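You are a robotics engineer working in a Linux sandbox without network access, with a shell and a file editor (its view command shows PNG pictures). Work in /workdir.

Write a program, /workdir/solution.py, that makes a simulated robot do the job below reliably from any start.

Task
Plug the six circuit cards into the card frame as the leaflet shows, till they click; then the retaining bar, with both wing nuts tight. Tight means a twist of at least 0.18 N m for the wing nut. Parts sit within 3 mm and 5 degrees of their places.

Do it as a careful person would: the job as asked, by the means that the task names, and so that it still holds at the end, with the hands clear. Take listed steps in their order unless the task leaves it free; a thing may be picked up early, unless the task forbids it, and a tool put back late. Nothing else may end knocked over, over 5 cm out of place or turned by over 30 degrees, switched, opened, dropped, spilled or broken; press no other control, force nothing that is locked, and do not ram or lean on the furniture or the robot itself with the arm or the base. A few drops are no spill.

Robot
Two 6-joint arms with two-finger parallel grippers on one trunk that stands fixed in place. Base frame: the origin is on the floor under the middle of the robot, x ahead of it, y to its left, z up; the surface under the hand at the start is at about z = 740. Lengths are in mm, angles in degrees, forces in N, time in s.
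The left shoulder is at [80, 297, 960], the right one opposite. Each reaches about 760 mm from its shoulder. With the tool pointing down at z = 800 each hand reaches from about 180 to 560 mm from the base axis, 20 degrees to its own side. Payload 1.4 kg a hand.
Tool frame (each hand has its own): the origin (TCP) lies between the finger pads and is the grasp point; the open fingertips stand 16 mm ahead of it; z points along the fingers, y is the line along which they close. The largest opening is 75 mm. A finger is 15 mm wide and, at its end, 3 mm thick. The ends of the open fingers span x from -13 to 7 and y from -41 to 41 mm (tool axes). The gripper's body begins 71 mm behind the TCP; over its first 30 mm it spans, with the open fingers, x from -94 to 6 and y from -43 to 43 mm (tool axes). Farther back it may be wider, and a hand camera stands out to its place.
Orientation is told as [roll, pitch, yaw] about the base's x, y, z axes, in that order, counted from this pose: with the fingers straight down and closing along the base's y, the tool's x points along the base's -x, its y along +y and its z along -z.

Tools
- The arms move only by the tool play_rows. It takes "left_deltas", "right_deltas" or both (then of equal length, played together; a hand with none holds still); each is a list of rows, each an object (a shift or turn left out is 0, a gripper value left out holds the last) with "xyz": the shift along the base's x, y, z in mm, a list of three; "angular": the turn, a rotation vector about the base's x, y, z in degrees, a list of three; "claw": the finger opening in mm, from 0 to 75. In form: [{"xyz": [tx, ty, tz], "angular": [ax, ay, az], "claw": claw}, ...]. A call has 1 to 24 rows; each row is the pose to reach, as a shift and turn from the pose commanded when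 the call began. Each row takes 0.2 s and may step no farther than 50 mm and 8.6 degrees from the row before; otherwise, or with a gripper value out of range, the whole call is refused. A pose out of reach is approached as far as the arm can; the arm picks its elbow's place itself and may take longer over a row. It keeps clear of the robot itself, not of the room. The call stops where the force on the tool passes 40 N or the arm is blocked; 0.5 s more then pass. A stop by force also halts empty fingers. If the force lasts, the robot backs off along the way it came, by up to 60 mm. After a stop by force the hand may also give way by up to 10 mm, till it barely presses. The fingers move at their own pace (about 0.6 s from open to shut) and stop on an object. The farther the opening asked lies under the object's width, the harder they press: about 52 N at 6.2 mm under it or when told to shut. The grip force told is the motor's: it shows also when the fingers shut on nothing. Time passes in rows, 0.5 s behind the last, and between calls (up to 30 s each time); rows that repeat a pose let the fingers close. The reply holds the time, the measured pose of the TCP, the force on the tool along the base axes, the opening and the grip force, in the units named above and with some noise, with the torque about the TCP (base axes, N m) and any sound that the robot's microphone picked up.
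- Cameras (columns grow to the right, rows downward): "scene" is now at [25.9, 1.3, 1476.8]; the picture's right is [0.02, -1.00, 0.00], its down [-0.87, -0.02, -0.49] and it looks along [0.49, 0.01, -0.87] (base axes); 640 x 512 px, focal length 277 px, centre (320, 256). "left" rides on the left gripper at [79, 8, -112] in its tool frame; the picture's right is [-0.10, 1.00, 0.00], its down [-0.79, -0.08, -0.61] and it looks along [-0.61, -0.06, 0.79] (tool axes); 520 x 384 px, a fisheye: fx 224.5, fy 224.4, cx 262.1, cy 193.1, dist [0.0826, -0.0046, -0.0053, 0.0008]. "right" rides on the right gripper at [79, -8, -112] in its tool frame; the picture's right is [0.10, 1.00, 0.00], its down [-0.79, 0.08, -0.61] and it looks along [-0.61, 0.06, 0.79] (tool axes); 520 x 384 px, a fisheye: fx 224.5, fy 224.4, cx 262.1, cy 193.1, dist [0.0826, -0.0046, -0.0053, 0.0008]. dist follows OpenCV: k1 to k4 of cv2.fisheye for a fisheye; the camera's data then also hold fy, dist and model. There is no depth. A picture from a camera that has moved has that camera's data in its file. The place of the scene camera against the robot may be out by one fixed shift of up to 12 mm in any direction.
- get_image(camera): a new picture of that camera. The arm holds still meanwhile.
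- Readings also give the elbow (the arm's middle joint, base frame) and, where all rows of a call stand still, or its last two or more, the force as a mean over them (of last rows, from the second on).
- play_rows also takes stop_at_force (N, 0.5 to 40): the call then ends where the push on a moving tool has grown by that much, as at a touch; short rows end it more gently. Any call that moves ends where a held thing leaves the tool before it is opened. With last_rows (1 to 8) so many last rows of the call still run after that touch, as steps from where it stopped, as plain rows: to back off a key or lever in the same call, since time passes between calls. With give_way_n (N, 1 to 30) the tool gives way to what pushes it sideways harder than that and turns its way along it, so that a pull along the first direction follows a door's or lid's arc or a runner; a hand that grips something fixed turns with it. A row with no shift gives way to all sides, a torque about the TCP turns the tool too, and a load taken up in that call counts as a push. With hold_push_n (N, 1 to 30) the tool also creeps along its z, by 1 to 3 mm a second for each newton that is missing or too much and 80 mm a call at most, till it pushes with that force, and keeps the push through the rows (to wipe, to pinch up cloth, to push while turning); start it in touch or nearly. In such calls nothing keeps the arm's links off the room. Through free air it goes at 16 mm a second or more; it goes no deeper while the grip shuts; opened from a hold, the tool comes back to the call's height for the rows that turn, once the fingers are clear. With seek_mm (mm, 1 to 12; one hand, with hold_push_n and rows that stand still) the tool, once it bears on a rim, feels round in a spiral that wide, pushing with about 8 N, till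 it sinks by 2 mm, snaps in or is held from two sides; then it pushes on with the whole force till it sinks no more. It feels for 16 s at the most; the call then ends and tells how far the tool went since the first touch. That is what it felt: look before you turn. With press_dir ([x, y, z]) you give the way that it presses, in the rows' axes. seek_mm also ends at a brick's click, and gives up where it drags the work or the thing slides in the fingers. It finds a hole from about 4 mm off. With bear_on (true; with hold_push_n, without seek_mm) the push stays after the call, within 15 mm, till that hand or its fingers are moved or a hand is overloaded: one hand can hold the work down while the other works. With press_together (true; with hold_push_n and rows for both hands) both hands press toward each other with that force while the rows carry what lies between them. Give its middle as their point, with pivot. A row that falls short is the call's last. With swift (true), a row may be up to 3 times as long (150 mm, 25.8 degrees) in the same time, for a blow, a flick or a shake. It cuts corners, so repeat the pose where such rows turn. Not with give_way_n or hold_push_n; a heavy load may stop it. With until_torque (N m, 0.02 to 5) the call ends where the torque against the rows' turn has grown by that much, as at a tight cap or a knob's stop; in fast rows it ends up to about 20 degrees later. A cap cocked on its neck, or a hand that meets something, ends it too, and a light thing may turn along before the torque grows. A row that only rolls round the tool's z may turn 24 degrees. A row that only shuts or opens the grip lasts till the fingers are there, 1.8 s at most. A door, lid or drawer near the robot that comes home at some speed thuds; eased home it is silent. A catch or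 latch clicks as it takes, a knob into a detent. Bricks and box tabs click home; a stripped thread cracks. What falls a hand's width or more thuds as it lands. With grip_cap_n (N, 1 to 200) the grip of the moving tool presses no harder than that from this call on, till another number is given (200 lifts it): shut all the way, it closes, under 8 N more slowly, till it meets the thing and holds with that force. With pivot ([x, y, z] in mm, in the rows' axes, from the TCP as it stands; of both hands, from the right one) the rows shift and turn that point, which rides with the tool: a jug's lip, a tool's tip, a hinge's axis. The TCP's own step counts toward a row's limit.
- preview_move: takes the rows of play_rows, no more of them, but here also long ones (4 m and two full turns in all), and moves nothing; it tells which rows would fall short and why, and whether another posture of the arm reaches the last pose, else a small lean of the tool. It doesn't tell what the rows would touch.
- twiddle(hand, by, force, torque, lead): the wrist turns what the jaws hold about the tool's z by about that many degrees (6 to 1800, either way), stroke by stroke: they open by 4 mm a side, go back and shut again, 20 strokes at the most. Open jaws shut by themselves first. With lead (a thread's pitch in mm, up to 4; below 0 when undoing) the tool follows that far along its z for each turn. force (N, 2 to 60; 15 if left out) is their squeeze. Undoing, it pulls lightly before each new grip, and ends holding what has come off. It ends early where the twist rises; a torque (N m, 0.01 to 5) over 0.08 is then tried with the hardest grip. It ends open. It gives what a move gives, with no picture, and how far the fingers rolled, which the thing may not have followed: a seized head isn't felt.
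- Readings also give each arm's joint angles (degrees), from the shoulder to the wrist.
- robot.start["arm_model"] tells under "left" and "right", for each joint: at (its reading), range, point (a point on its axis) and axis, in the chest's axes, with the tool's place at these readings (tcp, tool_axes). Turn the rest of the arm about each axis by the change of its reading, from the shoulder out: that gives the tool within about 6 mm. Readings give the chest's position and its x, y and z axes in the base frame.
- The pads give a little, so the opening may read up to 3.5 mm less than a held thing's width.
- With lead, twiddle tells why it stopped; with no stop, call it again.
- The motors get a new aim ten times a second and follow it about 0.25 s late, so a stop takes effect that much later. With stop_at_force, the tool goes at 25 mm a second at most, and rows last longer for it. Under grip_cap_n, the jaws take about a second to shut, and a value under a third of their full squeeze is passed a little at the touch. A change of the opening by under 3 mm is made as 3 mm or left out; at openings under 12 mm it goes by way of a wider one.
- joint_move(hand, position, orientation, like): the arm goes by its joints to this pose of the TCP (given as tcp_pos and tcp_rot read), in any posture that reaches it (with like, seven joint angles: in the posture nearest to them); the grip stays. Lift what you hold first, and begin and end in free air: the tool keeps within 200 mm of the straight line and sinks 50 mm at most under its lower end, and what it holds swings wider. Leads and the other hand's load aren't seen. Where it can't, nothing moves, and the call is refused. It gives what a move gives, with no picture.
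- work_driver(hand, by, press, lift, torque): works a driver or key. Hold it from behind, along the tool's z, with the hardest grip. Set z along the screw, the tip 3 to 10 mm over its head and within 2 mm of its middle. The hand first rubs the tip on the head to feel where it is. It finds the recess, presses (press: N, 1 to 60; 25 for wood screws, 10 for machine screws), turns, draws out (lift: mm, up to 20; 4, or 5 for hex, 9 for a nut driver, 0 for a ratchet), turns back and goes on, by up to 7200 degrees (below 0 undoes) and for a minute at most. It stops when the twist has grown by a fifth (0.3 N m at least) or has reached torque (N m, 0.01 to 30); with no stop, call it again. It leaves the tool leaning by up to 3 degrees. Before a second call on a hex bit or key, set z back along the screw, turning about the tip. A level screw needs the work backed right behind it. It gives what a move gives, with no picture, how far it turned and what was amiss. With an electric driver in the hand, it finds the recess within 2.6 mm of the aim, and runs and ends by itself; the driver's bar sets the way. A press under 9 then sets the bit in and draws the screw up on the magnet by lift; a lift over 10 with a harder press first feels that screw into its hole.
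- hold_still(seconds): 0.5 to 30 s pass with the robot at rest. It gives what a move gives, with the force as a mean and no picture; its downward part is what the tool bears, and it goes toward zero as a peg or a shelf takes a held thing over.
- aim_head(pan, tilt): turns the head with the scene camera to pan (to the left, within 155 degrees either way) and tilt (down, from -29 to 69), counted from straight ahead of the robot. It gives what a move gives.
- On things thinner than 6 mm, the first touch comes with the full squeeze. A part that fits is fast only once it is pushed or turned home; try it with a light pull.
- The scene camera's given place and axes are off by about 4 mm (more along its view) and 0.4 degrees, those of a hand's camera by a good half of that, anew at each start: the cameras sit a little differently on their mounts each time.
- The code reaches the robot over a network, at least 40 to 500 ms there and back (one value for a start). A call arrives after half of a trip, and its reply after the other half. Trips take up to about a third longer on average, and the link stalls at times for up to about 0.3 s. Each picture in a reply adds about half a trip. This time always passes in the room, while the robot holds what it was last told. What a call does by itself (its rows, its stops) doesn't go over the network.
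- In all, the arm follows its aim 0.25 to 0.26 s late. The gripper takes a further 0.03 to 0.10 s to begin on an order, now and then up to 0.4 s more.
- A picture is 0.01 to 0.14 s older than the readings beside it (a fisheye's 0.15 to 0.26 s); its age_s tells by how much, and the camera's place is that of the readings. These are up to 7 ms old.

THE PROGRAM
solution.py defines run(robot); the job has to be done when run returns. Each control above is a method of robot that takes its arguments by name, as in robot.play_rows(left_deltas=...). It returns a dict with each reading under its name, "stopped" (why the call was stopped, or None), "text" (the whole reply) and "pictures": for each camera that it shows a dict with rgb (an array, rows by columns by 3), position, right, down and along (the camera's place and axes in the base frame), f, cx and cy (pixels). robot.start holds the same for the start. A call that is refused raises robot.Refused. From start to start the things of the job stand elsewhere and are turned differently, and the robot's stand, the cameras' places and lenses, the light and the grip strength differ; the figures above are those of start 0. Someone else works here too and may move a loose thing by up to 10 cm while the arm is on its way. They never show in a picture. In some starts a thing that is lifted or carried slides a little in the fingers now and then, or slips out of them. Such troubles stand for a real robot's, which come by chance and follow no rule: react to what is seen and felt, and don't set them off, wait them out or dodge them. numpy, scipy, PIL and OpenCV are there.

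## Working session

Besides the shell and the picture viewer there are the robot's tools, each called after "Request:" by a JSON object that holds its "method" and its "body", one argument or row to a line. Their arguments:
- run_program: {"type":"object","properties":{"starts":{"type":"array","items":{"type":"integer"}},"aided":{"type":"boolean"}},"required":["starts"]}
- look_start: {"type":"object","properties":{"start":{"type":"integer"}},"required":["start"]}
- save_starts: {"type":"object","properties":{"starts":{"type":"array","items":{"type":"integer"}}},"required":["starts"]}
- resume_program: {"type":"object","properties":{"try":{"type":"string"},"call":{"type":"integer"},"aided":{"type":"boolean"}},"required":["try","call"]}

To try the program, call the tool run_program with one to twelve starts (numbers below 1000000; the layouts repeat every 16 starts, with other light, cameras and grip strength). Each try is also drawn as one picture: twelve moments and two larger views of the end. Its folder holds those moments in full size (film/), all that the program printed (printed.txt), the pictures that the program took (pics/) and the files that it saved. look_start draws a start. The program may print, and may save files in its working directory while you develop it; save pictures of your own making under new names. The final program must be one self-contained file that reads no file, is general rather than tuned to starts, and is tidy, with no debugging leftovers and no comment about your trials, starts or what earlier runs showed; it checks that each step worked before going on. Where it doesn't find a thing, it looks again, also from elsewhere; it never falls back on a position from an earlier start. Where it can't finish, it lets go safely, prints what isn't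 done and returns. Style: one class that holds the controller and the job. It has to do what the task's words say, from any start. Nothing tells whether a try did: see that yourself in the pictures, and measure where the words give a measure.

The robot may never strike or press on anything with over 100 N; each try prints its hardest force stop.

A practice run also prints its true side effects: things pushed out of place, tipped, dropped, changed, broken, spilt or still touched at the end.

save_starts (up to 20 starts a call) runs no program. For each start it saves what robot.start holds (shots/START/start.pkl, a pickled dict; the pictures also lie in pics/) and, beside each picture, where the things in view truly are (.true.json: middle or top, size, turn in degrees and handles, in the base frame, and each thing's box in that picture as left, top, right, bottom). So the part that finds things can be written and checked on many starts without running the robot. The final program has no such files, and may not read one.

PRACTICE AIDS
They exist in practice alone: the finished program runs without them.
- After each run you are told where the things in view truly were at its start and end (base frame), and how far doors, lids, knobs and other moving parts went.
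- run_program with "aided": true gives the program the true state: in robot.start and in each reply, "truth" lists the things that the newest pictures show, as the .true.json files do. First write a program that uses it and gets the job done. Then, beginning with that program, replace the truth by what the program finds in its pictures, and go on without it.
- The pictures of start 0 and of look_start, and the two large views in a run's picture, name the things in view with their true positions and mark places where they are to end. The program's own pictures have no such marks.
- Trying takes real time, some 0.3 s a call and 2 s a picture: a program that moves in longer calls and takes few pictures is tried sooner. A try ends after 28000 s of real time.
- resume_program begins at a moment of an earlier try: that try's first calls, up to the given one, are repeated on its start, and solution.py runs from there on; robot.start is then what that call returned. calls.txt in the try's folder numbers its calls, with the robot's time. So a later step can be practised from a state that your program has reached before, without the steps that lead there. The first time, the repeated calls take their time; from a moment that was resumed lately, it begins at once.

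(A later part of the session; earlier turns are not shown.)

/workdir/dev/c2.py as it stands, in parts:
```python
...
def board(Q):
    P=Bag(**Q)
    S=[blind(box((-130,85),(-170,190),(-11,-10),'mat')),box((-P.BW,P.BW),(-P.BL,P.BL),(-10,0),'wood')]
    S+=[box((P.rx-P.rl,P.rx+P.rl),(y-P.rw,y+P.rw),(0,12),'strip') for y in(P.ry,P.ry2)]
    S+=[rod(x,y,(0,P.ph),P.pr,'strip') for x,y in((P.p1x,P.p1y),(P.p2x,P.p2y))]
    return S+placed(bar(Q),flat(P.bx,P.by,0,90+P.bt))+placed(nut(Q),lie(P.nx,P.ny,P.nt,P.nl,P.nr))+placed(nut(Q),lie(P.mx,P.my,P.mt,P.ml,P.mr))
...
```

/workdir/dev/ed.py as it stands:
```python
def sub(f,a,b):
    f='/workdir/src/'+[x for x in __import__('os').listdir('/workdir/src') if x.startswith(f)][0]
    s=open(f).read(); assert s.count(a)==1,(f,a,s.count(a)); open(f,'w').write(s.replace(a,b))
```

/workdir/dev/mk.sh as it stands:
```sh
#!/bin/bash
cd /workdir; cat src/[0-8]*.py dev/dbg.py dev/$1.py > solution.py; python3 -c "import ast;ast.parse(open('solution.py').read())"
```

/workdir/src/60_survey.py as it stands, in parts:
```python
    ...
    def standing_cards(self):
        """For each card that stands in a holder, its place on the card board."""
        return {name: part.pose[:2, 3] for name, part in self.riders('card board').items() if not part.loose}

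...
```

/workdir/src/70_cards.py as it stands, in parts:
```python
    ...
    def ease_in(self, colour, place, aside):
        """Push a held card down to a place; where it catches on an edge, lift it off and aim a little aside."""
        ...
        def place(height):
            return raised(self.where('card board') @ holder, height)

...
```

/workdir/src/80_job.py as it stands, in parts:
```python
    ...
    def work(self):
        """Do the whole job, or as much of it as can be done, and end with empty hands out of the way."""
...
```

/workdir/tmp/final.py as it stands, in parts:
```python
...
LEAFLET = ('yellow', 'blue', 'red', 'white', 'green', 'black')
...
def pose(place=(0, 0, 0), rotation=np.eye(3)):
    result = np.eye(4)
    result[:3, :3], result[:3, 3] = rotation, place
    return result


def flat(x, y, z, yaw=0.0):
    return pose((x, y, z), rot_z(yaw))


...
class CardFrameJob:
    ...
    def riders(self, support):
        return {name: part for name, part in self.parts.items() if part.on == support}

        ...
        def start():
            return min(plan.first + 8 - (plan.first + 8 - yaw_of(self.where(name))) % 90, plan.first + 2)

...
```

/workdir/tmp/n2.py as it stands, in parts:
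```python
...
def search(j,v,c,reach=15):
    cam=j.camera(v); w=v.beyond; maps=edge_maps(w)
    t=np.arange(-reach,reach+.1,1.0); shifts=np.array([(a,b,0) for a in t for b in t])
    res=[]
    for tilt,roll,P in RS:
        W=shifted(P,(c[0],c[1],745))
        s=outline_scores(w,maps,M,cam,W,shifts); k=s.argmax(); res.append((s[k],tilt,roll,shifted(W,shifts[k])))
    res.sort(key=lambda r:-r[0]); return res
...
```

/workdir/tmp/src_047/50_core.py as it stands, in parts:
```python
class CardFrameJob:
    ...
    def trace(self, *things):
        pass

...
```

```bash
cd /workdir; cat > tmp/e2.py <<'EOF'
import sys; sys.path.insert(0,'/workdir/dev')
from ed import sub
sub('70', "                if proud < 3.0 if pushed.clicked else proud < 0.8 and abs(beside) < 4:", "                if (pushed.clicked and proud < 3) or (proud < 0.8 and abs(beside) < 4):")
sub('60', '''    def standing_cards(self):
        """For each card that stands in a holder, its place on the card board."""
        return {name: part.pose[:2, 3] for name, part in self.riders('card board').items() if not part.loose}

''', '')
sub('60', """        colours, places = zip(*self.standing_cards().items())
""", """        colours = [name for name, part in self.riders('card board').items() if not part.loose]
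        places = [self.parts[colour].pose[:2, 3] for colour in colours]
""")
EOF
python3 tmp/e2.py
cat > dev/x47.py <<'EOF'
CAP=1300
def main(j):
    steer=j.steer; rng=np.random.default_rng(int(abs(j.robot.start['left_tcp_pos'][0])*10))
    def bad(name, place, points, within, height, mark='frame'):
        r=steer(name, place, points, within, height, mark)
        if name in LEAFLET and j.setbacks==0:
            s=rng.choice((-1,1))
            e=flat(0,s*2.5,0) if mark=='frame' else flat(0,0,0,s*0.9)
            j.trace('INJECT', name, mark, s)
            j.parts[name].pose=j.parts[name].pose@e
        return r
    j.steer=bad
    j.to_do=list(LEAFLET)
    j.work()
EOF
dev/mk.sh x47
```

```text
(no output)
```

Request:
{"method": "run_program", "body": {
  "starts": [126,123,115,135]
}}

```text
start 126: the program ran to its end; ended at 612 s after 289 calls; force stops 0; side effects: none; picture: runs/048_start126/film.png
truly, at the start (base frame, mm): card frame middle [469.0, -125.0, 804.0], turned -9.0 degrees; retaining bar middle [482.0, -310.0, 765.0], turned -5.0 degrees; yellow circuit card middle [506.0, 96.0, 789.0], turned -94.0 degrees; blue circuit card middle [383.0, 55.0, 789.0], turned -94.0 degrees; red circuit card middle [503.0, 52.0, 789.0], turned 86.0 degrees; white circuit card middle [390.0, 155.0, 789.0], turned -94.0 degrees; green circuit card middle [509.0, 146.0, 789.0], turned -94.0 degrees; black circuit card middle [386.0, 105.0, 789.0], turned -94.0 degrees; wing nut middle [497.0, -424.0, 756.0], turned -111.0 degrees; wing nut middle [548.0, -391.0, 756.0], turned 27.0 degrees; clamp board middle [479.0, -345.0, 751.0], turned -95.0 degrees; putty tin middle [570.0, -625.0, 757.0], turned -100.0 degrees
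truly, at the end (base frame, mm): card frame middle [469.0, -125.0, 804.0], turned -9.0 degrees; retaining bar middle [482.0, -310.0, 765.0], turned -5.0 degrees; yellow circuit card middle [382.0, -111.0, 809.0], turned -9.0 degrees; blue circuit card middle [418.0, -116.0, 809.0], turned -9.0 degrees; red circuit card middle [453.0, -122.0, 810.0], turned -9.0 degrees; white circuit card middle [489.0, -127.0, 810.0], turned -9.0 degrees; green circuit card middle [524.0, -133.0, 810.0], turned -9.0 degrees; black circuit card middle [560.0, -138.0, 810.0], turned -9.0 degrees; wing nut middle [497.0, -424.0, 756.0], turned -111.0 degrees; wing nut middle [548.0, -391.0, 756.0], turned 27.0 degrees; clamp board middle [479.0, -345.0, 751.0], turned -95.0 degrees
Setback: the yellow card does not go home.
All cards, the bar and both nuts are in place.

start 123: the program ran to its end; ended at 475 s after 235 calls; force stops 0; side effects: none; picture: runs/048_start123/film.png
truly, at the start (base frame, mm): card frame middle [527.0, -30.0, 804.0], turned -9.0 degrees; retaining bar middle [518.0, -281.0, 765.0], turned 6.0 degrees; yellow circuit card middle [562.0, 170.0, 789.0], turned -85.0 degrees; blue circuit card middle [447.0, 109.0, 789.0], turned -85.0 degrees; red circuit card middle [566.0, 126.0, 789.0], turned 95.0 degrees; white circuit card middle [438.0, 209.0, 789.0], turned -85.0 degrees; green circuit card middle [557.0, 220.0, 789.0], turned -85.0 degrees; black circuit card middle [443.0, 159.0, 789.0], turned -85.0 degrees; wing nut middle [491.0, -387.0, 756.0], turned -146.0 degrees; wing nut middle [518.0, -237.0, 756.0], turned -97.0 degrees; clamp board middle [521.0, -316.0, 751.0], turned -84.0 degrees; slotted board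 middle [532.0, 170.0, 753.0], turned -85.0 degrees
truly, at the end (base frame, mm): card frame middle [495.0, -24.0, 804.0], turned -13.0 degrees; retaining bar middle [518.0, -281.0, 765.0], turned 6.0 degrees; yellow circuit card middle [409.0, -4.0, 810.0], turned -13.0 degrees; blue circuit card middle [444.0, -12.0, 810.0], turned -13.0 degrees; red circuit card middle [479.0, -20.0, 810.0], turned -13.0 degrees; white circuit card middle [515.0, -28.0, 809.0], turned -13.0 degrees; green circuit card middle [550.0, -36.0, 810.0], turned -13.0 degrees; black circuit card middle [585.0, -44.0, 810.0], turned -13.0 degrees; wing nut middle [491.0, -387.0, 756.0], turned -146.0 degrees; wing nut middle [518.0, -237.0, 756.0], turned -97.0 degrees; clamp board middle [521.0, -316.0, 751.0], turned -84.0 degrees
Setback: the red card does not go into a holder.
All cards, the bar and both nuts are in place.

start 115: the program ran to its end; ended at 485 s after 237 calls; force stops 0; side effects: none; picture: runs/048_start115/film.png
truly, at the start (base frame, mm): card frame middle [495.0, -63.0, 804.0], turned -50.0 degrees; retaining bar middle [496.0, -290.0, 765.0], turned -6.0 degrees; yellow circuit card middle [519.0, 184.0, 789.0], turned -87.0 degrees; blue circuit card middle [401.0, 128.0, 789.0], turned -87.0 degrees; red circuit card middle [521.0, 139.0, 789.0], turned 93.0 degrees; white circuit card middle [396.0, 228.0, 789.0], turned -87.0 degrees; green circuit card middle [516.0, 234.0, 789.0], turned -87.0 degrees; black circuit card middle [399.0, 178.0, 789.0], turned -87.0 degrees; wing nut middle [490.0, -210.0, 746.0], turned -1.0 degrees; wing nut middle [522.0, -402.0, 756.0], turned -1.0 degrees; slotted board middle [489.0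, 185.0, 753.0], turned -87.0 degrees; clamp board middle [492.0, -325.0, 751.0], turned -96.0 degrees; putty tin middle [570.0, -575.0, 757.0], turned -100.0 degrees
truly, at the end (base frame, mm): card frame middle [495.0, -63.0, 804.0], turned -50.0 degrees; retaining bar middle [496.0, -290.0, 765.0], turned -6.0 degrees; yellow circuit card middle [439.0, 5.0, 810.0], turned -50.0 degrees; blue circuit card middle [462.0, -23.0, 810.0], turned -50.0 degrees; red circuit card middle [485.0, -50.0, 810.0], turned -50.0 degrees; white circuit card middle [508.0, -77.0, 810.0], turned -50.0 degrees; green circuit card middle [531.0, -105.0, 810.0], turned -51.0 degrees; black circuit card middle [555.0, -133.0, 810.0], turned -50.0 degrees; wing nut middle [490.0, -210.0, 746.0], turned -1.0 degrees; wing nut middle [522.0, -402.0, 756.0], turned -1.0 degrees; clamp board middle [492.0, -325.0, 751.0], turned -96.0 degrees
All cards, the bar and both nuts are in place.

start 135: the program ran to its end; ended at 570 s after 258 calls; force stops 0; side effects: none; picture: runs/048_start135/film.png
truly, at the start (base frame, mm): card frame middle [462.0, -70.0, 804.0], turned 97.0 degrees; retaining bar middle [492.0, -286.0, 765.0], turned -1.0 degrees; yellow circuit card middle [523.0, 176.0, 789.0], turned -95.0 degrees; blue circuit card middle [399.0, 136.0, 789.0], turned -95.0 degrees; red circuit card middle [519.0, 132.0, 789.0], turned 85.0 degrees; white circuit card middle [407.0, 236.0, 789.0], turned -95.0 degrees; green circuit card middle [527.0, 226.0, 789.0], turned -95.0 degrees; black circuit card middle [403.0, 186.0, 789.0], turned -95.0 degrees; wing nut middle [519.0, -326.0, 756.0], turned -13.0 degrees; wing nut middle [344.0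, -352.0, 756.0], turned 160.0 degrees; clamp board middle [491.0, -321.0, 751.0], turned -91.0 degrees; slotted board middle [493.0, 181.0, 753.0], turned -95.0 degrees
truly, at the end (base frame, mm): card frame middle [462.0, -70.0, 804.0], turned 97.0 degrees; retaining bar middle [492.0, -286.0, 765.0], turned -1.0 degrees; yellow circuit card middle [472.0, -159.0, 810.0], turned 97.0 degrees; blue circuit card middle [468.0, -123.0, 810.0], turned 97.0 degrees; red circuit card middle [463.0, -87.0, 810.0], turned 96.0 degrees; white circuit card middle [459.0, -51.0, 810.0], turned 97.0 degrees; green circuit card middle [454.0, -15.0, 810.0], turned 97.0 degrees; black circuit card middle [450.0, 20.0, 810.0], turned 97.0 degrees; wing nut middle [519.0, -326.0, 756.0], turned -13.0 degrees; wing nut middle [344.0, -352.0, 756.0], turned 160.0 degrees; clamp board middle [491.0, -321.0, 751.0], turned -91.0 degrees
All cards, the bar and both nuts are in place.
```

```bash
cd /workdir; for d in runs/048*; do echo == $d; grep -E "INJECT|PECK|lowered|SETBACK|shelved|handle| grip " $d/trace.txt | python3 -c "
import sys,re
out=''
for l in sys.stdin:
    w=l.split()
    if w[2]=='lowered':
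        v=re.search(r'\[(.*?)\]',l)[1].split(); out+=' (%.1f %.1f %.1f)'%tuple(map(float,v[:3]))
    elif w[2]=='grip': out+='\n'+' '.join(w[3:8])
    elif w[2]=='INJECT': out+=' INJ'+w[-1]
    elif w[2]=='PECK': out+=' PECK'+w[-1]
    elif w[2]=='handle': out+=' H %s %s'%(w[3],w[4])
    else: out+=' '+w[2]
print(out)"; done
```

```text
== runs/048_start115

yellow 1.50 ('left', 0, 15) INJ1 (0.4 2.2 -0.2) (0.8 1.7 1.4) (0.5 1.3 4.6) H 0.35 0.85
blue 2.00 ('left', 0, 20) INJ-1 (-0.2 -1.4 0.5) (-0.2 -1.8 -1.2) (-0.4 -2.5 2.9) H -0.09 1.02
red 13.61 ('left', 0, -10) INJ1 (-1.5 0.1 7.7) (-3.7 -0.5 7.9) (-5.9 -0.8 8.0) (-8.6 -0.8 7.5) (-10.8 -5.9 1.1) (-0.2 -0.9 -1.4) (1.0 -0.9 -0.0) (0.4 -1.7 0.7) shelved
red 3.00 ('left', 0, 30) INJ-1 (1.3 -1.2 4.7) (-0.8 -2.0 4.2) (-1.2 -2.8 3.0) H -2.63 1.68
white 4.21 ('left', 0, 35) INJ1 (0.8 1.2 1.5) (-1.2 1.0 4.0) (-2.2 0.1 4.2) H -1.47 0.74
green 11.04 ('left', 0, 40) INJ-1 (1.1 -2.2 2.2) (-0.5 -3.0 4.9) (-1.3 -3.9 3.7) H -1.68 1.59
black 21.51 ('left', 180, -10) INJ-1 (0.5 2.6 -1.1) (-1.5 1.8 -0.1) (-0.2 1.4 0.9) shelved
black 10.39 ('right', 0, 35) INJ1 (0.8 2.7 4.9) (0.1 2.2 6.4) (-1.1 1.9 -1.1) (-0.4 2.1 3.5) H -3.87 2.61
== runs/048_start123

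yellow 2.39 ('left', 0, 20) INJ1 (1.0 0.2 2.2) (-0.3 -0.0 9.2) (-1.0 -0.2 8.2) PECK-1 (-0.3 1.2 0.6) (-1.6 0.7 4.7) (-2.3 1.8 3.4) H -0.67 -0.17
blue 1.50 ('left', 0, 15) INJ1 (-0.8 1.5 4.2) (-0.4 0.9 1.9) (-0.5 1.1 2.8) H 0.79 -0.73
red 14.51 ('left', 0, -5) INJ-1 (-0.6 -0.5 0.1) (0.8 -0.1 7.0) (1.2 -0.2 6.1) PECK-1 (3.0 -0.6 -0.4) (4.2 0.2 7.1) (4.7 -0.1 5.8) (0.4 -0.1 8.1) shelved SETBACK (0.0 0.2 -0.2) (0.6 -0.7 -0.7) (-0.1 -0.3 0.1) shelved
red 3.53 ('left', 0, 20) (0.3 0.2 4.9) (-0.0 0.2 5.8) (-0.8 -0.0 2.0) H 0.55 -0.04
white 3.00 ('left', 0, 30) INJ1 (-0.2 1.3 3.2) (-0.7 0.9 4.0) (-1.2 1.4 2.1) H 2.16 -1.27
green 3.50 ('left', 0, 35) INJ1 (0.3 0.8 2.2) (-0.2 0.4 4.0) (-1.9 -0.1 2.6) H 1.89 -0.19
black 8.06 ('left', 0, 40) INJ1 (-0.4 0.6 1.3) (0.4 -0.2 9.1) (-0.7 -0.9 6.9) PECK-1 (-0.2 1.0 1.4) (0.0 0.9 5.0) (-1.9 2.0 2.3) H 3.50 0.80
== runs/048_start126

yellow 3.00 ('left', 0, 30) INJ-1 (-0.4 -0.1 1.6) (-1.3 -0.7 10.1) (-2.7 -1.0 9.0) PECK-1 (-0.8 -0.2 2.4) (-2.0 0.2 9.3) (-3.2 -0.1 8.5) PECK1 (-1.4 2.0 -3.2) (-0.6 2.9 8.6) (-1.5 3.0 7.3) SETBACK (0.3 0.0 3.3) (0.1 -0.1 4.8) (-1.0 -1.2 3.3) H 0.90 -0.56
blue 3.00 ('left', 0, 30) INJ1 (-1.7 1.4 3.9) (-1.3 1.1 4.0) (-1.5 1.5 3.3) H 0.61 0.17
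red 5.50 ('right', 0, 35) INJ1 (0.6 1.8 2.9) (0.3 1.7 5.5) (-0.5 1.4 4.3) H -0.01 1.32
white 12.50 ('left', 180, -5) INJ1 (-0.1 0.7 0.2) (-1.2 0.4 7.7) (-1.6 1.3 6.5) PECK-1 (-3.2 1.0 -0.5) (-4.7 0.9 7.3) (-5.6 1.4 6.8) PECK1 (1.5 4.6 -2.0) (0.7 4.0 0.4) (-0.4 2.1 1.4) shelved
white 3.00 ('right', 0, 10) INJ-1 (-0.8 -1.8 4.3) (-0.4 -2.1 5.1) (-0.1 -2.4 3.0) H 0.13 0.39
green 12.50 ('left', 180, 0) INJ1 (0.3 -0.3 0.9) (-0.1 0.8 0.6) (0.4 0.4 1.4) shelved
green 3.50 ('right', 0, 15) INJ1 (2.2 1.4 2.5) (1.0 1.1 6.3) (0.6 1.0 3.8) (-0.1 0.9 4.1) H 0.33 -0.11
black 14.50 ('left', 0, -5) INJ-1 (-0.4 0.3 0.4) (-0.2 1.0 7.6) (0.2 1.4 7.1) PECK-1 (2.8 1.5 -0.6) (2.8 1.6 7.7) (3.6 2.2 6.8) PECK1 (-2.2 1.3 0.9) (-1.8 3.4 0.7) (-0.5 2.1 1.5) shelved
black 5.00 ('right', 0, 30) INJ-1 (1.2 -2.3 4.6) (-0.1 -2.7 5.4) (-1.6 -2.8 6.4) H 0.07 6.74 H 0.02 1.34
== runs/048_start135

yellow 18.23 ('left', 0, 5) INJ1 (0.2 2.6 1.0) (1.1 2.6 8.0) (0.9 2.7 7.1) PECK-1 (2.7 3.4 -0.5) (3.2 4.2 0.8) (0.1 1.5 2.1) shelved
yellow 7.83 ('left', 180, 45) INJ-1 (-2.0 -1.5 5.8) (-0.8 -1.1 5.9) (-0.3 -0.6 4.9) H 6.70 2.25
blue 14.00 ('left', 0, -5) INJ-1 (0.5 0.7 -1.7) (0.9 2.3 0.3) (0.0 2.1 1.2) shelved
blue 5.00 ('right', 0, 30) INJ1 (-0.1 0.3 2.5) (1.4 0.9 11.2) (0.2 1.3 10.3) PECK-1 (1.4 0.7 -0.3) (2.3 0.3 10.9) (1.1 -0.1 10.2) PECK1 (2.2 1.7 0.9) (1.5 2.3 6.4) (0.4 2.8 -5.9) (0.8 3.5 5.9) H -3.69 2.46
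red 4.21 ('left', 180, 35) INJ1 (0.1 1.8 4.8) (0.8 2.4 4.5) (1.1 3.2 3.4) H -0.15 0.62
white 3.05 ('left', 180, 25) INJ1 (-1.0 0.9 2.9) (0.7 1.1 5.6) (1.1 1.8 3.3) H 0.03 0.52
green 3.34 ('left', 180, 20) INJ-1 (-0.8 -2.4 5.4) (-0.4 -2.2 5.8) (-0.2 -1.6 3.2) H 2.81 2.15
black 3.21 ('left', 180, 15) INJ-1 (-0.5 -3.1 4.9) (0.1 -2.6 6.3) (0.2 -2.0 0.1) (-0.1 -1.8 4.4) H -0.04 1.03
```

```bash
cd /workdir; python3 - <<'EOF'
import sys; sys.path.insert(0,'/workdir/dev')
from ed import sub
sub('70', "self.ease_in(colour, place(-2), (3, 0, 0))", "self.ease_in(colour, place(-4), (3, 0, 0))")
EOF
dev/mk.sh xall; rm -rf tmp/src_049; cp -r src tmp/src_049
```

```text
(no output)
```

Request:
{"method": "run_program", "body": {
  "starts": [176,177,178,179,180,181,183,185,187,188,190,191]
}}

```text
start 176: the program ran to its end; ended at 1250 s after 600 calls; force stops 0; side effects: none; picture: runs/049_start176/film.png
truly, at the start (base frame, mm): card frame middle [412.0, 32.0, 804.0], turned -55.0 degrees; retaining bar middle [398.0, -212.0, 765.0], turned -4.0 degrees; yellow circuit card middle [421.0, 290.0, 789.0], turned -88.0 degrees; blue circuit card middle [303.0, 237.0, 789.0], turned -88.0 degrees; red circuit card middle [422.0, 246.0, 789.0], turned 92.0 degrees; white circuit card middle [300.0, 337.0, 789.0], turned -88.0 degrees; green circuit card middle [420.0, 340.0, 789.0], turned -88.0 degrees; black circuit card middle [301.0, 287.0, 789.0], turned -88.0 degrees; wing nut middle [309.0, -161.0, 756.0], turned 174.0 degrees; wing nut middle [502.0, -302.0, 756.0], turned -125.0 degrees; slotted board middle [391.0, 292.0, 753.0], turned -88.0 degrees; clamp board middle [395.0, -247.0, 751.0], turned -94.0 degrees
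truly, at the end (base frame, mm): card frame middle [411.0, 32.0, 804.0], turned -55.0 degrees; retaining bar middle [412.0, 33.0, 853.0], turned -55.0 degrees; yellow circuit card middle [361.0, 105.0, 810.0], turned -55.0 degrees; blue circuit card middle [382.0, 76.0, 810.0], turned -55.0 degrees; red circuit card middle [402.0, 46.0, 810.0], turned -55.0 degrees; white circuit card middle [423.0, 17.0, 810.0], turned -55.0 degrees; green circuit card middle [444.0, -13.0, 810.0], turned -55.0 degrees; black circuit card middle [464.0, -43.0, 810.0], turned -55.0 degrees; wing nut middle [344.0, 129.0, 866.0], turned -168.0 degrees; wing nut middle [480.0, -64.0, 866.0], turned 74.0 degrees; putty tin middle [470.0, -475.0, 757.0], turned -100.0 degrees; slotted board middle [391.0, 292.0, 753.0], turned -88.0 degrees; clamp board middle [396.0, -247.0, 751.0], turned -94.0 degrees; record brush middle [565.0, -475.0, 759.0], turned -8.0 degrees
Looking again: the bar has slipped.
All cards, the bar and both nuts are in place.

start 177: the program ran to its end; ended at 1814 s after 816 calls; force stops 0; side effects: none; picture: runs/049_start177/film.png
truly, at the start (base frame, mm): card frame middle [443.0, 101.0, 804.0], turned 168.0 degrees; retaining bar middle [414.0, -167.0, 765.0], turned 0.0 degrees; yellow circuit card middle [467.0, 311.0, 789.0], turned -91.0 degrees; blue circuit card middle [347.0, 262.0, 789.0], turned -91.0 degrees; red circuit card middle [467.0, 266.0, 789.0], turned 89.0 degrees; white circuit card middle [348.0, 362.0, 789.0], turned -91.0 degrees; green circuit card middle [468.0, 361.0, 789.0], turned -91.0 degrees; black circuit card middle [347.0, 312.0, 789.0], turned -91.0 degrees; wing nut middle [534.0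, -208.0, 756.0], turned -78.0 degrees; wing nut middle [464.0, -244.0, 756.0], turned -142.0 degrees; clamp board middle [415.0, -202.0, 751.0], turned -90.0 degrees; slotted board middle [437.0, 314.0, 753.0], turned -91.0 degrees
truly, at the end (base frame, mm): card frame middle [443.0, 101.0, 804.0], turned 168.0 degrees; retaining bar middle [443.0, 100.0, 853.0], turned -12.0 degrees; yellow circuit card middle [530.0, 82.0, 810.0], turned 168.0 degrees; blue circuit card middle [495.0, 89.0, 810.0], turned 169.0 degrees; red circuit card middle [459.0, 97.0, 810.0], turned 168.0 degrees; white circuit card middle [424.0, 104.0, 810.0], turned 168.0 degrees; green circuit card middle [389.0, 111.0, 810.0], turned 168.0 degrees; black circuit card middle [353.0, 119.0, 810.0], turned 168.0 degrees; wing nut middle [327.0, 124.0, 866.0], turned 100.0 degrees; wing nut middle [558.0, 76.0, 866.0], turned -94.0 degrees; slotted board middle [437.0, 314.0, 753.0], turned -91.0 degrees; putty tin middle [520.0, -425.0, 757.0], turned -100.0 degrees; clamp board middle [415.0, -202.0, 751.0], turned -90.0 degrees
All cards, the bar and both nuts are in place.

start 178: the program ran to its end; ended at 1718 s after 776 calls; force stops 0; side effects: none; picture: runs/049_start178/film.png
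truly, at the start (base frame, mm): card frame middle [442.0, 34.0, 804.0], turned -131.0 degrees; retaining bar middle [478.0, -201.0, 765.0], turned -5.0 degrees; yellow circuit card middle [521.0, 275.0, 789.0], turned -91.0 degrees; blue circuit card middle [400.0, 228.0, 789.0], turned -91.0 degrees; red circuit card middle [520.0, 230.0, 789.0], turned 89.0 degrees; white circuit card middle [402.0, 328.0, 789.0], turned -91.0 degrees; green circuit card middle [522.0, 325.0, 789.0], turned -91.0 degrees; black circuit card middle [401.0, 278.0, 789.0], turned -91.0 degrees; wing nut middle [517.0, -159.0, 756.0], turned -137.0 degrees; wing nut middle [334.0, -308.0, 756.0], turned -123.0 degrees; slotted board middle [491.0, 278.0, 753.0], turned -91.0 degrees; clamp board middle [476.0, -235.0, 751.0], turned -95.0 degrees; putty tin middle [570.0, -475.0, 757.0], turned -100.0 degrees; record brush middle [665.0, -475.0, 759.0], turned -8.0 degrees
truly, at the end (base frame, mm): card frame middle [442.0, 34.0, 804.0], turned -131.0 degrees; retaining bar middle [442.0, 34.0, 853.0], turned 49.0 degrees; yellow circuit card middle [500.0, 100.0, 809.0], turned -131.0 degrees; blue circuit card middle [477.0, 73.0, 810.0], turned -131.0 degrees; red circuit card middle [453.0, 46.0, 810.0], turned -131.0 degrees; white circuit card middle [429.0, 19.0, 810.0], turned -131.0 degrees; green circuit card middle [405.0, -9.0, 810.0], turned -131.0 degrees; black circuit card middle [382.0, -36.0, 809.0], turned -131.0 degrees; wing nut middle [520.0, 122.0, 866.0], turned 28.0 degrees; wing nut middle [364.0, -56.0, 866.0], turned 89.0 degrees; slotted board middle [491.0, 279.0, 753.0], turned -92.0 degrees; putty tin middle [570.0, -475.0, 757.0], turned -100.0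 degrees
Looking again: the yellow has slipped.
Setback: the yellow card lies out of reach.
Setback: the yellow card lies out of reach.
Setback: the yellow card lies out of reach.
Setback: the yellow card lies out of reach.
Setback: the yellow card lies out of reach.
Setback: the yellow card lies out of reach.
Setback: the yellow card lies out of reach.
Setback: the bar does not come down on the posts.
All cards, the bar and both nuts are in place.

start 179: the program ran to its end; ended at 2726 s after 1285 calls; force stops 0; side effects: none; picture: runs/049_start179/film.png
truly, at the start (base frame, mm): card frame middle [495.0, -63.0, 804.0], turned -50.0 degrees; retaining bar middle [496.0, -290.0, 765.0], turned -6.0 degrees; yellow circuit card middle [519.0, 184.0, 789.0], turned -87.0 degrees; blue circuit card middle [401.0, 128.0, 789.0], turned -87.0 degrees; red circuit card middle [521.0, 139.0, 789.0], turned 93.0 degrees; white circuit card middle [396.0, 228.0, 789.0], turned -87.0 degrees; green circuit card middle [516.0, 234.0, 789.0], turned -87.0 degrees; black circuit card middle [399.0, 178.0, 789.0], turned -87.0 degrees; wing nut middle [490.0, -210.0, 746.0], turned -1.0 degrees; wing nut middle [522.0, -402.0, 756.0], turned -1.0 degrees; clamp board middle [492.0, -325.0, 751.0], turned -96.0 degrees; putty tin middle [570.0, -575.0, 757.0], turned -100.0 degrees
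truly, at the end (base frame, mm): card frame middle [495.0, -63.0, 804.0], turned -50.0 degrees; retaining bar middle [495.0, -62.0, 853.0], turned -50.0 degrees; yellow circuit card middle [439.0, 5.0, 809.0], turned -50.0 degrees; blue circuit card middle [462.0, -23.0, 810.0], turned -50.0 degrees; red circuit card middle [485.0, -50.0, 810.0], turned -50.0 degrees; white circuit card middle [508.0, -78.0, 810.0], turned -50.0 degrees; green circuit card middle [531.0, -106.0, 810.0], turned -50.0 degrees; black circuit card middle [555.0, -133.0, 810.0], turned -50.0 degrees; wing nut middle [420.0, 27.0, 866.0], turned -95.0 degrees; wing nut middle [571.0, -153.0, 866.0], turned 64.0 degrees; clamp board middle [492.0, -324.0, 751.0], turned -96.0 degrees
All cards, the bar and both nuts are in place.

start 180: the program ran to its end; ended at 1442 s after 696 calls; force stops 0; side effects: none; picture: runs/049_start180/film.png
truly, at the start (base frame, mm): card frame middle [402.0, -33.0, 804.0], turned 83.0 degrees; retaining bar middle [475.0, -241.0, 765.0], turned 3.0 degrees; yellow circuit card middle [531.0, 221.0, 789.0], turned -91.0 degrees; blue circuit card middle [410.0, 173.0, 789.0], turned -91.0 degrees; red circuit card middle [530.0, 176.0, 789.0], turned 89.0 degrees; white circuit card middle [412.0, 273.0, 789.0], turned -91.0 degrees; green circuit card middle [532.0, 271.0, 789.0], turned -91.0 degrees; black circuit card middle [411.0, 223.0, 789.0], turned -91.0 degrees; wing nut middle [366.0, -297.0, 756.0], turned 19.0 degrees; wing nut middle [457.0, -317.0, 756.0], turned -3.0 degrees; slotted board middle [501.0, 224.0, 753.0], turned -91.0 degrees; clamp board middle [477.0, -276.0, 751.0], turned -87.0 degrees
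truly, at the end (base frame, mm): card frame middle [402.0, -33.0, 804.0], turned 83.0 degrees; retaining bar middle [401.0, -32.0, 853.0], turned 83.0 degrees; yellow circuit card middle [390.0, -121.0, 810.0], turned 83.0 degrees; blue circuit card middle [395.0, -85.0, 810.0], turned 83.0 degrees; red circuit card middle [399.0, -49.0, 810.0], turned 83.0 degrees; white circuit card middle [404.0, -14.0, 810.0], turned 83.0 degrees; green circuit card middle [408.0, 23.0, 810.0], turned 83.0 degrees; black circuit card middle [413.0, 59.0, 810.0], turned 83.0 degrees; wing nut middle [416.0, 85.0, 866.0], turned -84.0 degrees; wing nut middle [386.0, -150.0, 866.0], turned 66.0 degrees; clamp board middle [477.0, -276.0, 751.0], turned -87.0 degrees; putty tin middle [570.0, -525.0, 757.0], turned -100.0 degrees
All cards, the bar and both nuts are in place.

start 181: the program ran to its end; ended at 1573 s after 695 calls; force stops 0; side effects: none; picture: runs/049_start181/film.png
truly, at the start (base frame, mm): card frame middle [304.0, 74.0, 804.0], turned -33.0 degrees; retaining bar middle [350.0, -126.0, 765.0], turned -4.0 degrees; yellow circuit card middle [346.0, 316.0, 789.0], turned -89.0 degrees; blue circuit card middle [228.0, 263.0, 789.0], turned -89.0 degrees; red circuit card middle [347.0, 271.0, 789.0], turned 91.0 degrees; white circuit card middle [225.0, 363.0, 789.0], turned -89.0 degrees; green circuit card middle [345.0, 366.0, 789.0], turned -89.0 degrees; black circuit card middle [226.0, 313.0, 789.0], turned -89.0 degrees; wing nut middle [187.0, -162.0, 749.0], turned 33.0 degrees; wing nut middle [269.0, -230.0, 756.0], turned 70.0 degrees; slotted board middle [316.0, 318.0, 753.0], turned -89.0 degrees; clamp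 board middle [348.0, -161.0, 751.0], turned -94.0 degrees; control unit leaflet middle [648.0, 72.0, 873.0], turned -94.0 degrees
truly, at the end (base frame, mm): card frame middle [329.0, 52.0, 804.0], turned -30.0 degrees; retaining bar middle [329.0, 52.0, 853.0], turned -30.0 degrees; yellow circuit card middle [253.0, 96.0, 810.0], turned -30.0 degrees; blue circuit card middle [284.0, 78.0, 810.0], turned -30.0 degrees; red circuit card middle [315.0, 61.0, 810.0], turned -30.0 degrees; white circuit card middle [347.0, 43.0, 810.0], turned -30.0 degrees; green circuit card middle [378.0, 25.0, 810.0], turned -30.0 degrees; black circuit card middle [409.0, 7.0, 810.0], turned -30.0 degrees; wing nut middle [432.0, -6.0, 866.0], turned 5.0 degrees; wing nut middle [227.0, 111.0, 866.0], turned 25.0 degrees; slotted board middle [316.0, 318.0, 753.0], turned -89.0 degrees; putty tin middle [420.0, -425.0, 757.0], turned -100.0 degrees; record brush middle [515.0, -425.0, 759.0], turned -8.0 degrees; clamp board middle [347.0, -161.0, 751.0], turned -94.0 degrees; wooden case middle [525.0, -590.0, 755.0], turned -90.0 degrees
Looking again: the second wing nut has slipped.
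All cards, the bar and both nuts are in place.

start 183: the program ran to its end; ended at 1380 s after 650 calls; force stops 0; side effects: none; picture: runs/049_start183/film.png
truly, at the start (base frame, mm): card frame middle [462.0, -70.0, 804.0], turned 97.0 degrees; retaining bar middle [492.0, -286.0, 765.0], turned -1.0 degrees; yellow circuit card middle [523.0, 176.0, 789.0], turned -95.0 degrees; blue circuit card middle [399.0, 136.0, 789.0], turned -95.0 degrees; red circuit card middle [519.0, 132.0, 789.0], turned 85.0 degrees; white circuit card middle [407.0, 236.0, 789.0], turned -95.0 degrees; green circuit card middle [527.0, 226.0, 789.0], turned -95.0 degrees; black circuit card middle [403.0, 186.0, 789.0], turned -95.0 degrees; wing nut middle [519.0, -326.0, 756.0], turned -13.0 degrees; wing nut middle [344.0, -352.0, 756.0], turned 160.0 degrees; clamp board middle [491.0, -321.0, 751.0], turned -91.0 degrees; slotted board middle [493.0, 181.0, 753.0], turned -95.0 degrees
truly, at the end (base frame, mm): card frame middle [462.0, -70.0, 804.0], turned 97.0 degrees; retaining bar middle [462.0, -70.0, 853.0], turned 97.0 degrees; yellow circuit card middle [472.0, -159.0, 810.0], turned 97.0 degrees; blue circuit card middle [468.0, -123.0, 810.0], turned 97.0 degrees; red circuit card middle [463.0, -87.0, 810.0], turned 97.0 degrees; white circuit card middle [459.0, -51.0, 810.0], turned 97.0 degrees; green circuit card middle [455.0, -15.0, 810.0], turned 97.0 degrees; black circuit card middle [450.0, 20.0, 810.0], turned 97.0 degrees; wing nut middle [447.0, 47.0, 866.0], turned 85.0 degrees; wing nut middle [476.0, -187.0, 866.0], turned 63.0 degrees; clamp board middle [492.0, -321.0, 751.0], turned -91.0 degrees
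All cards, the bar and both nuts are in place.

start 185: the program ran to its end; ended at 2596 s after 1073 calls; force stops 0; side effects: none; picture: runs/049_start185/film.png
truly, at the start (base frame, mm): card frame middle [452.0, 140.0, 804.0], turned -175.0 degrees; retaining bar middle [490.0, -135.0, 765.0], turned 0.0 degrees; yellow circuit card middle [527.0, 319.0, 789.0], turned -92.0 degrees; blue circuit card middle [405.0, 273.0, 789.0], turned -92.0 degrees; red circuit card middle [525.0, 275.0, 789.0], turned 88.0 degrees; white circuit card middle [408.0, 373.0, 789.0], turned -92.0 degrees; green circuit card middle [528.0, 369.0, 789.0], turned -92.0 degrees; black circuit card middle [407.0, 323.0, 789.0], turned -92.0 degrees; wing nut middle [329.0, -181.0, 749.0], turned 137.0 degrees; wing nut middle [432.0, -79.0, 749.0], turned -40.0 degrees; slotted board middle [497.0, 323.0, 753.0], turned -92.0 degrees; clamp board middle [490.0, -170.0, 751.0], turned -90.0 degrees
truly, at the end (base frame, mm): card frame middle [452.0, 140.0, 804.0], turned -175.0 degrees; retaining bar middle [490.0, -135.0, 765.0], turned 0.0 degrees; yellow circuit card middle [504.0, 144.0, 809.0], turned -175.0 degrees; blue circuit card middle [468.0, 141.0, 809.0], turned -175.0 degrees; red circuit card middle [432.0, 138.0, 809.0], turned -175.0 degrees; white circuit card middle [396.0, 134.0, 809.0], turned -175.0 degrees; green circuit card middle [360.0, 131.0, 809.0], turned -175.0 degrees; black circuit card middle [394.0, 323.0, 789.0], turned -92.0 degrees; wing nut middle [329.0, -181.0, 749.0], turned 137.0 degrees; wing nut middle [432.0, -79.0, 749.0], turned -40.0 degrees; slotted board middle [497.0, 323.0, 753.0], turned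 -92.0 degrees
Setback: the green card does not go home.
Setback: the black card does not go home.
Setback: the black card does not go home.
Setback: the black card does not go home.
Setback: the black card does not go home.
Setback: the black card does not go home.
Setback: the black card does not go home.
Setback: the black card does not go home.
Setback: the black card does not go home.
Setback: the black card does not go home.
Setback: the black card does not go home.
Not in place: black card, bar, first wing nut, second wing nut.

start 187: the program ran to its end; ended at 1428 s after 689 calls; force stops 0; side effects: none; picture: runs/049_start187/film.png
truly, at the start (base frame, mm): card frame middle [527.0, -30.0, 804.0], turned -9.0 degrees; retaining bar middle [517.0, -281.0, 765.0], turned 6.0 degrees; yellow circuit card middle [562.0, 170.0, 789.0], turned -85.0 degrees; blue circuit card middle [447.0, 109.0, 789.0], turned -85.0 degrees; red circuit card middle [566.0, 126.0, 789.0], turned 95.0 degrees; white circuit card middle [438.0, 209.0, 789.0], turned -85.0 degrees; green circuit card middle [558.0, 220.0, 789.0], turned -85.0 degrees; black circuit card middle [443.0, 159.0, 789.0], turned -85.0 degrees; wing nut middle [491.0, -387.0, 756.0], turned -146.0 degrees; wing nut middle [518.0, -237.0, 756.0], turned -97.0 degrees; clamp board middle [521.0, -316.0, 751.0], turned -84.0 degrees
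truly, at the end (base frame, mm): card frame middle [496.0, -25.0, 804.0], turned -13.0 degrees; retaining bar middle [497.0, -24.0, 853.0], turned -13.0 degrees; yellow circuit card middle [410.0, -4.0, 809.0], turned -13.0 degrees; blue circuit card middle [445.0, -13.0, 810.0], turned -13.0 degrees; red circuit card middle [480.0, -21.0, 810.0], turned -13.0 degrees; white circuit card middle [515.0, -29.0, 810.0], turned -13.0 degrees; green circuit card middle [551.0, -37.0, 809.0], turned -13.0 degrees; black circuit card middle [585.0, -45.0, 810.0], turned -13.0 degrees; wing nut middle [611.0, -51.0, 866.0], turned 68.0 degrees; wing nut middle [381.0, 2.0, 866.0], turned -93.0 degrees; clamp board middle [521.0, -316.0, 751.0], turned -84.0 degrees
Looking again: the bar has slipped.
All cards, the bar and both nuts are in place.

start 188: the program ran to its end; ended at 1236 s after 513 calls; force stops 0; side effects: none; picture: runs/049_start188/film.png
truly, at the start (base frame, mm): card frame middle [365.0, -87.0, 804.0], turned -23.0 degrees; retaining bar middle [396.0, -302.0, 765.0], turned -4.0 degrees; yellow circuit card middle [412.0, 152.0, 789.0], turned -92.0 degrees; blue circuit card middle [291.0, 106.0, 789.0], turned -92.0 degrees; red circuit card middle [411.0, 107.0, 789.0], turned 88.0 degrees; white circuit card middle [294.0, 206.0, 789.0], turned -92.0 degrees; green circuit card middle [414.0, 202.0, 789.0], turned -92.0 degrees; black circuit card middle [293.0, 156.0, 789.0], turned -92.0 degrees; wing nut middle [292.0, -419.0, 750.0], turned -163.0 degrees; wing nut middle [368.0, -346.0, 756.0], turned -55.0 degrees; slotted board middle [383.0, 155.0, 753.0], turned -92.0 degrees; clamp board middle [394.0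, -337.0, 751.0], turned -94.0 degrees; control unit leaflet middle [699.0, -171.0, 873.0], turned -96.0 degrees; putty tin middle [470.0, -575.0, 757.0], turned -100.0 degrees
truly, at the end (base frame, mm): card frame middle [365.0, -87.0, 804.0], turned -23.0 degrees; retaining bar middle [365.0, -88.0, 853.0], turned -23.0 degrees; yellow circuit card middle [284.0, -52.0, 809.0], turned -24.0 degrees; blue circuit card middle [317.0, -66.0, 809.0], turned -23.0 degrees; red circuit card middle [350.0, -80.0, 810.0], turned -23.0 degrees; white circuit card middle [383.0, -95.0, 810.0], turned -23.0 degrees; green circuit card middle [416.0, -109.0, 810.0], turned -24.0 degrees; black circuit card middle [450.0, -123.0, 810.0], turned -23.0 degrees; wing nut middle [257.0, -40.0, 866.0], turned -90.0 degrees; wing nut middle [473.0, -134.0, 866.0], turned 66.0 degrees; clamp board middle [394.0, -337.0, 751.0], turned -94.0 degrees; putty tin middle [470.0, -575.0, 757.0], turned -100.0 degrees; record brush middle [565.0, -575.0, 759.0], turned -8.0 degrees
All cards, the bar and both nuts are in place.

start 190: the program ran to its end; ended at 1665 s after 768 calls; force stops 0; side effects: none; picture: runs/049_start190/film.png
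truly, at the start (base frame, mm): card frame middle [469.0, -125.0, 804.0], turned -9.0 degrees; retaining bar middle [482.0, -310.0, 765.0], turned -5.0 degrees; yellow circuit card middle [506.0, 96.0, 789.0], turned -94.0 degrees; blue circuit card middle [383.0, 55.0, 789.0], turned -94.0 degrees; red circuit card middle [503.0, 52.0, 789.0], turned 86.0 degrees; white circuit card middle [390.0, 154.0, 789.0], turned -94.0 degrees; green circuit card middle [509.0, 146.0, 789.0], turned -94.0 degrees; black circuit card middle [386.0, 105.0, 789.0], turned -94.0 degrees; wing nut middle [497.0, -424.0, 756.0], turned -111.0 degrees; wing nut middle [548.0, -392.0, 756.0], turned 27.0 degrees; slotted board middle [476.0, 101.0, 753.0], turned -94.0 degrees; clamp board middle [479.0, -345.0, 751.0], turned -95.0 degrees
truly, at the end (base frame, mm): card frame middle [469.0, -125.0, 804.0], turned -9.0 degrees; retaining bar middle [470.0, -124.0, 853.0], turned -9.0 degrees; yellow circuit card middle [382.0, -111.0, 809.0], turned -9.0 degrees; blue circuit card middle [418.0, -117.0, 809.0], turned -9.0 degrees; red circuit card middle [453.0, -122.0, 810.0], turned -9.0 degrees; white circuit card middle [488.0, -128.0, 809.0], turned -9.0 degrees; green circuit card middle [524.0, -133.0, 810.0], turned -9.0 degrees; black circuit card middle [560.0, -139.0, 810.0], turned -9.0 degrees; wing nut middle [352.0, -107.0, 866.0], turned 74.0 degrees; wing nut middle [586.0, -143.0, 866.0], turned -122.0 degrees; clamp board middle [479.0, -345.0, 751.0], turned -95.0 degrees
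All cards, the bar and both nuts are in place.

start 191: the program ran to its end; ended at 1245 s after 560 calls; force stops 0; side effects: none; picture: runs/049_start191/film.png
truly, at the start (base frame, mm): card frame middle [427.0, 31.0, 804.0], turned -70.0 degrees; retaining bar middle [446.0, -214.0, 765.0], turned 3.0 degrees; yellow circuit card middle [464.0, 289.0, 789.0], turned -91.0 degrees; blue circuit card middle [343.0, 240.0, 789.0], turned -91.0 degrees; red circuit card middle [463.0, 244.0, 789.0], turned 89.0 degrees; white circuit card middle [345.0, 340.0, 789.0], turned -91.0 degrees; green circuit card middle [465.0, 339.0, 789.0], turned -91.0 degrees; black circuit card middle [344.0, 290.0, 789.0], turned -91.0 degrees; wing nut middle [350.0, -173.0, 756.0], turned 168.0 degrees; wing nut middle [306.0, -308.0, 756.0], turned 59.0 degrees; slotted board middle [434.0, 292.0, 753.0], turned -91.0 degrees; clamp board middle [448.0, -249.0, 751.0], turned -87.0 degrees
truly, at the end (base frame, mm): card frame middle [427.0, 31.0, 804.0], turned -70.0 degrees; retaining bar middle [428.0, 30.0, 853.0], turned 110.0 degrees; yellow circuit card middle [397.0, 114.0, 809.0], turned -70.0 degrees; blue circuit card middle [410.0, 80.0, 809.0], turned -70.0 degrees; red circuit card middle [422.0, 46.0, 809.0], turned -70.0 degrees; white circuit card middle [434.0, 12.0, 810.0], turned -70.0 degrees; green circuit card middle [447.0, -22.0, 810.0], turned -70.0 degrees; black circuit card middle [459.0, -55.0, 810.0], turned -70.0 degrees; wing nut middle [387.0, 142.0, 866.0], turned 93.0 degrees; wing nut middle [468.0, -80.0, 866.0], turned 79.0 degrees; slotted board middle [434.0, 292.0, 753.0], turned -91.0 degrees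; putty tin middle [520.0, -475.0, 757.0], turned -100.0 degrees; clamp board middle [448.0, -249.0, 751.0], turned -87.0 degrees
Looking again: the bar has slipped.
Looking again: the bar has slipped.
All cards, the bar and both nuts are in place.
```

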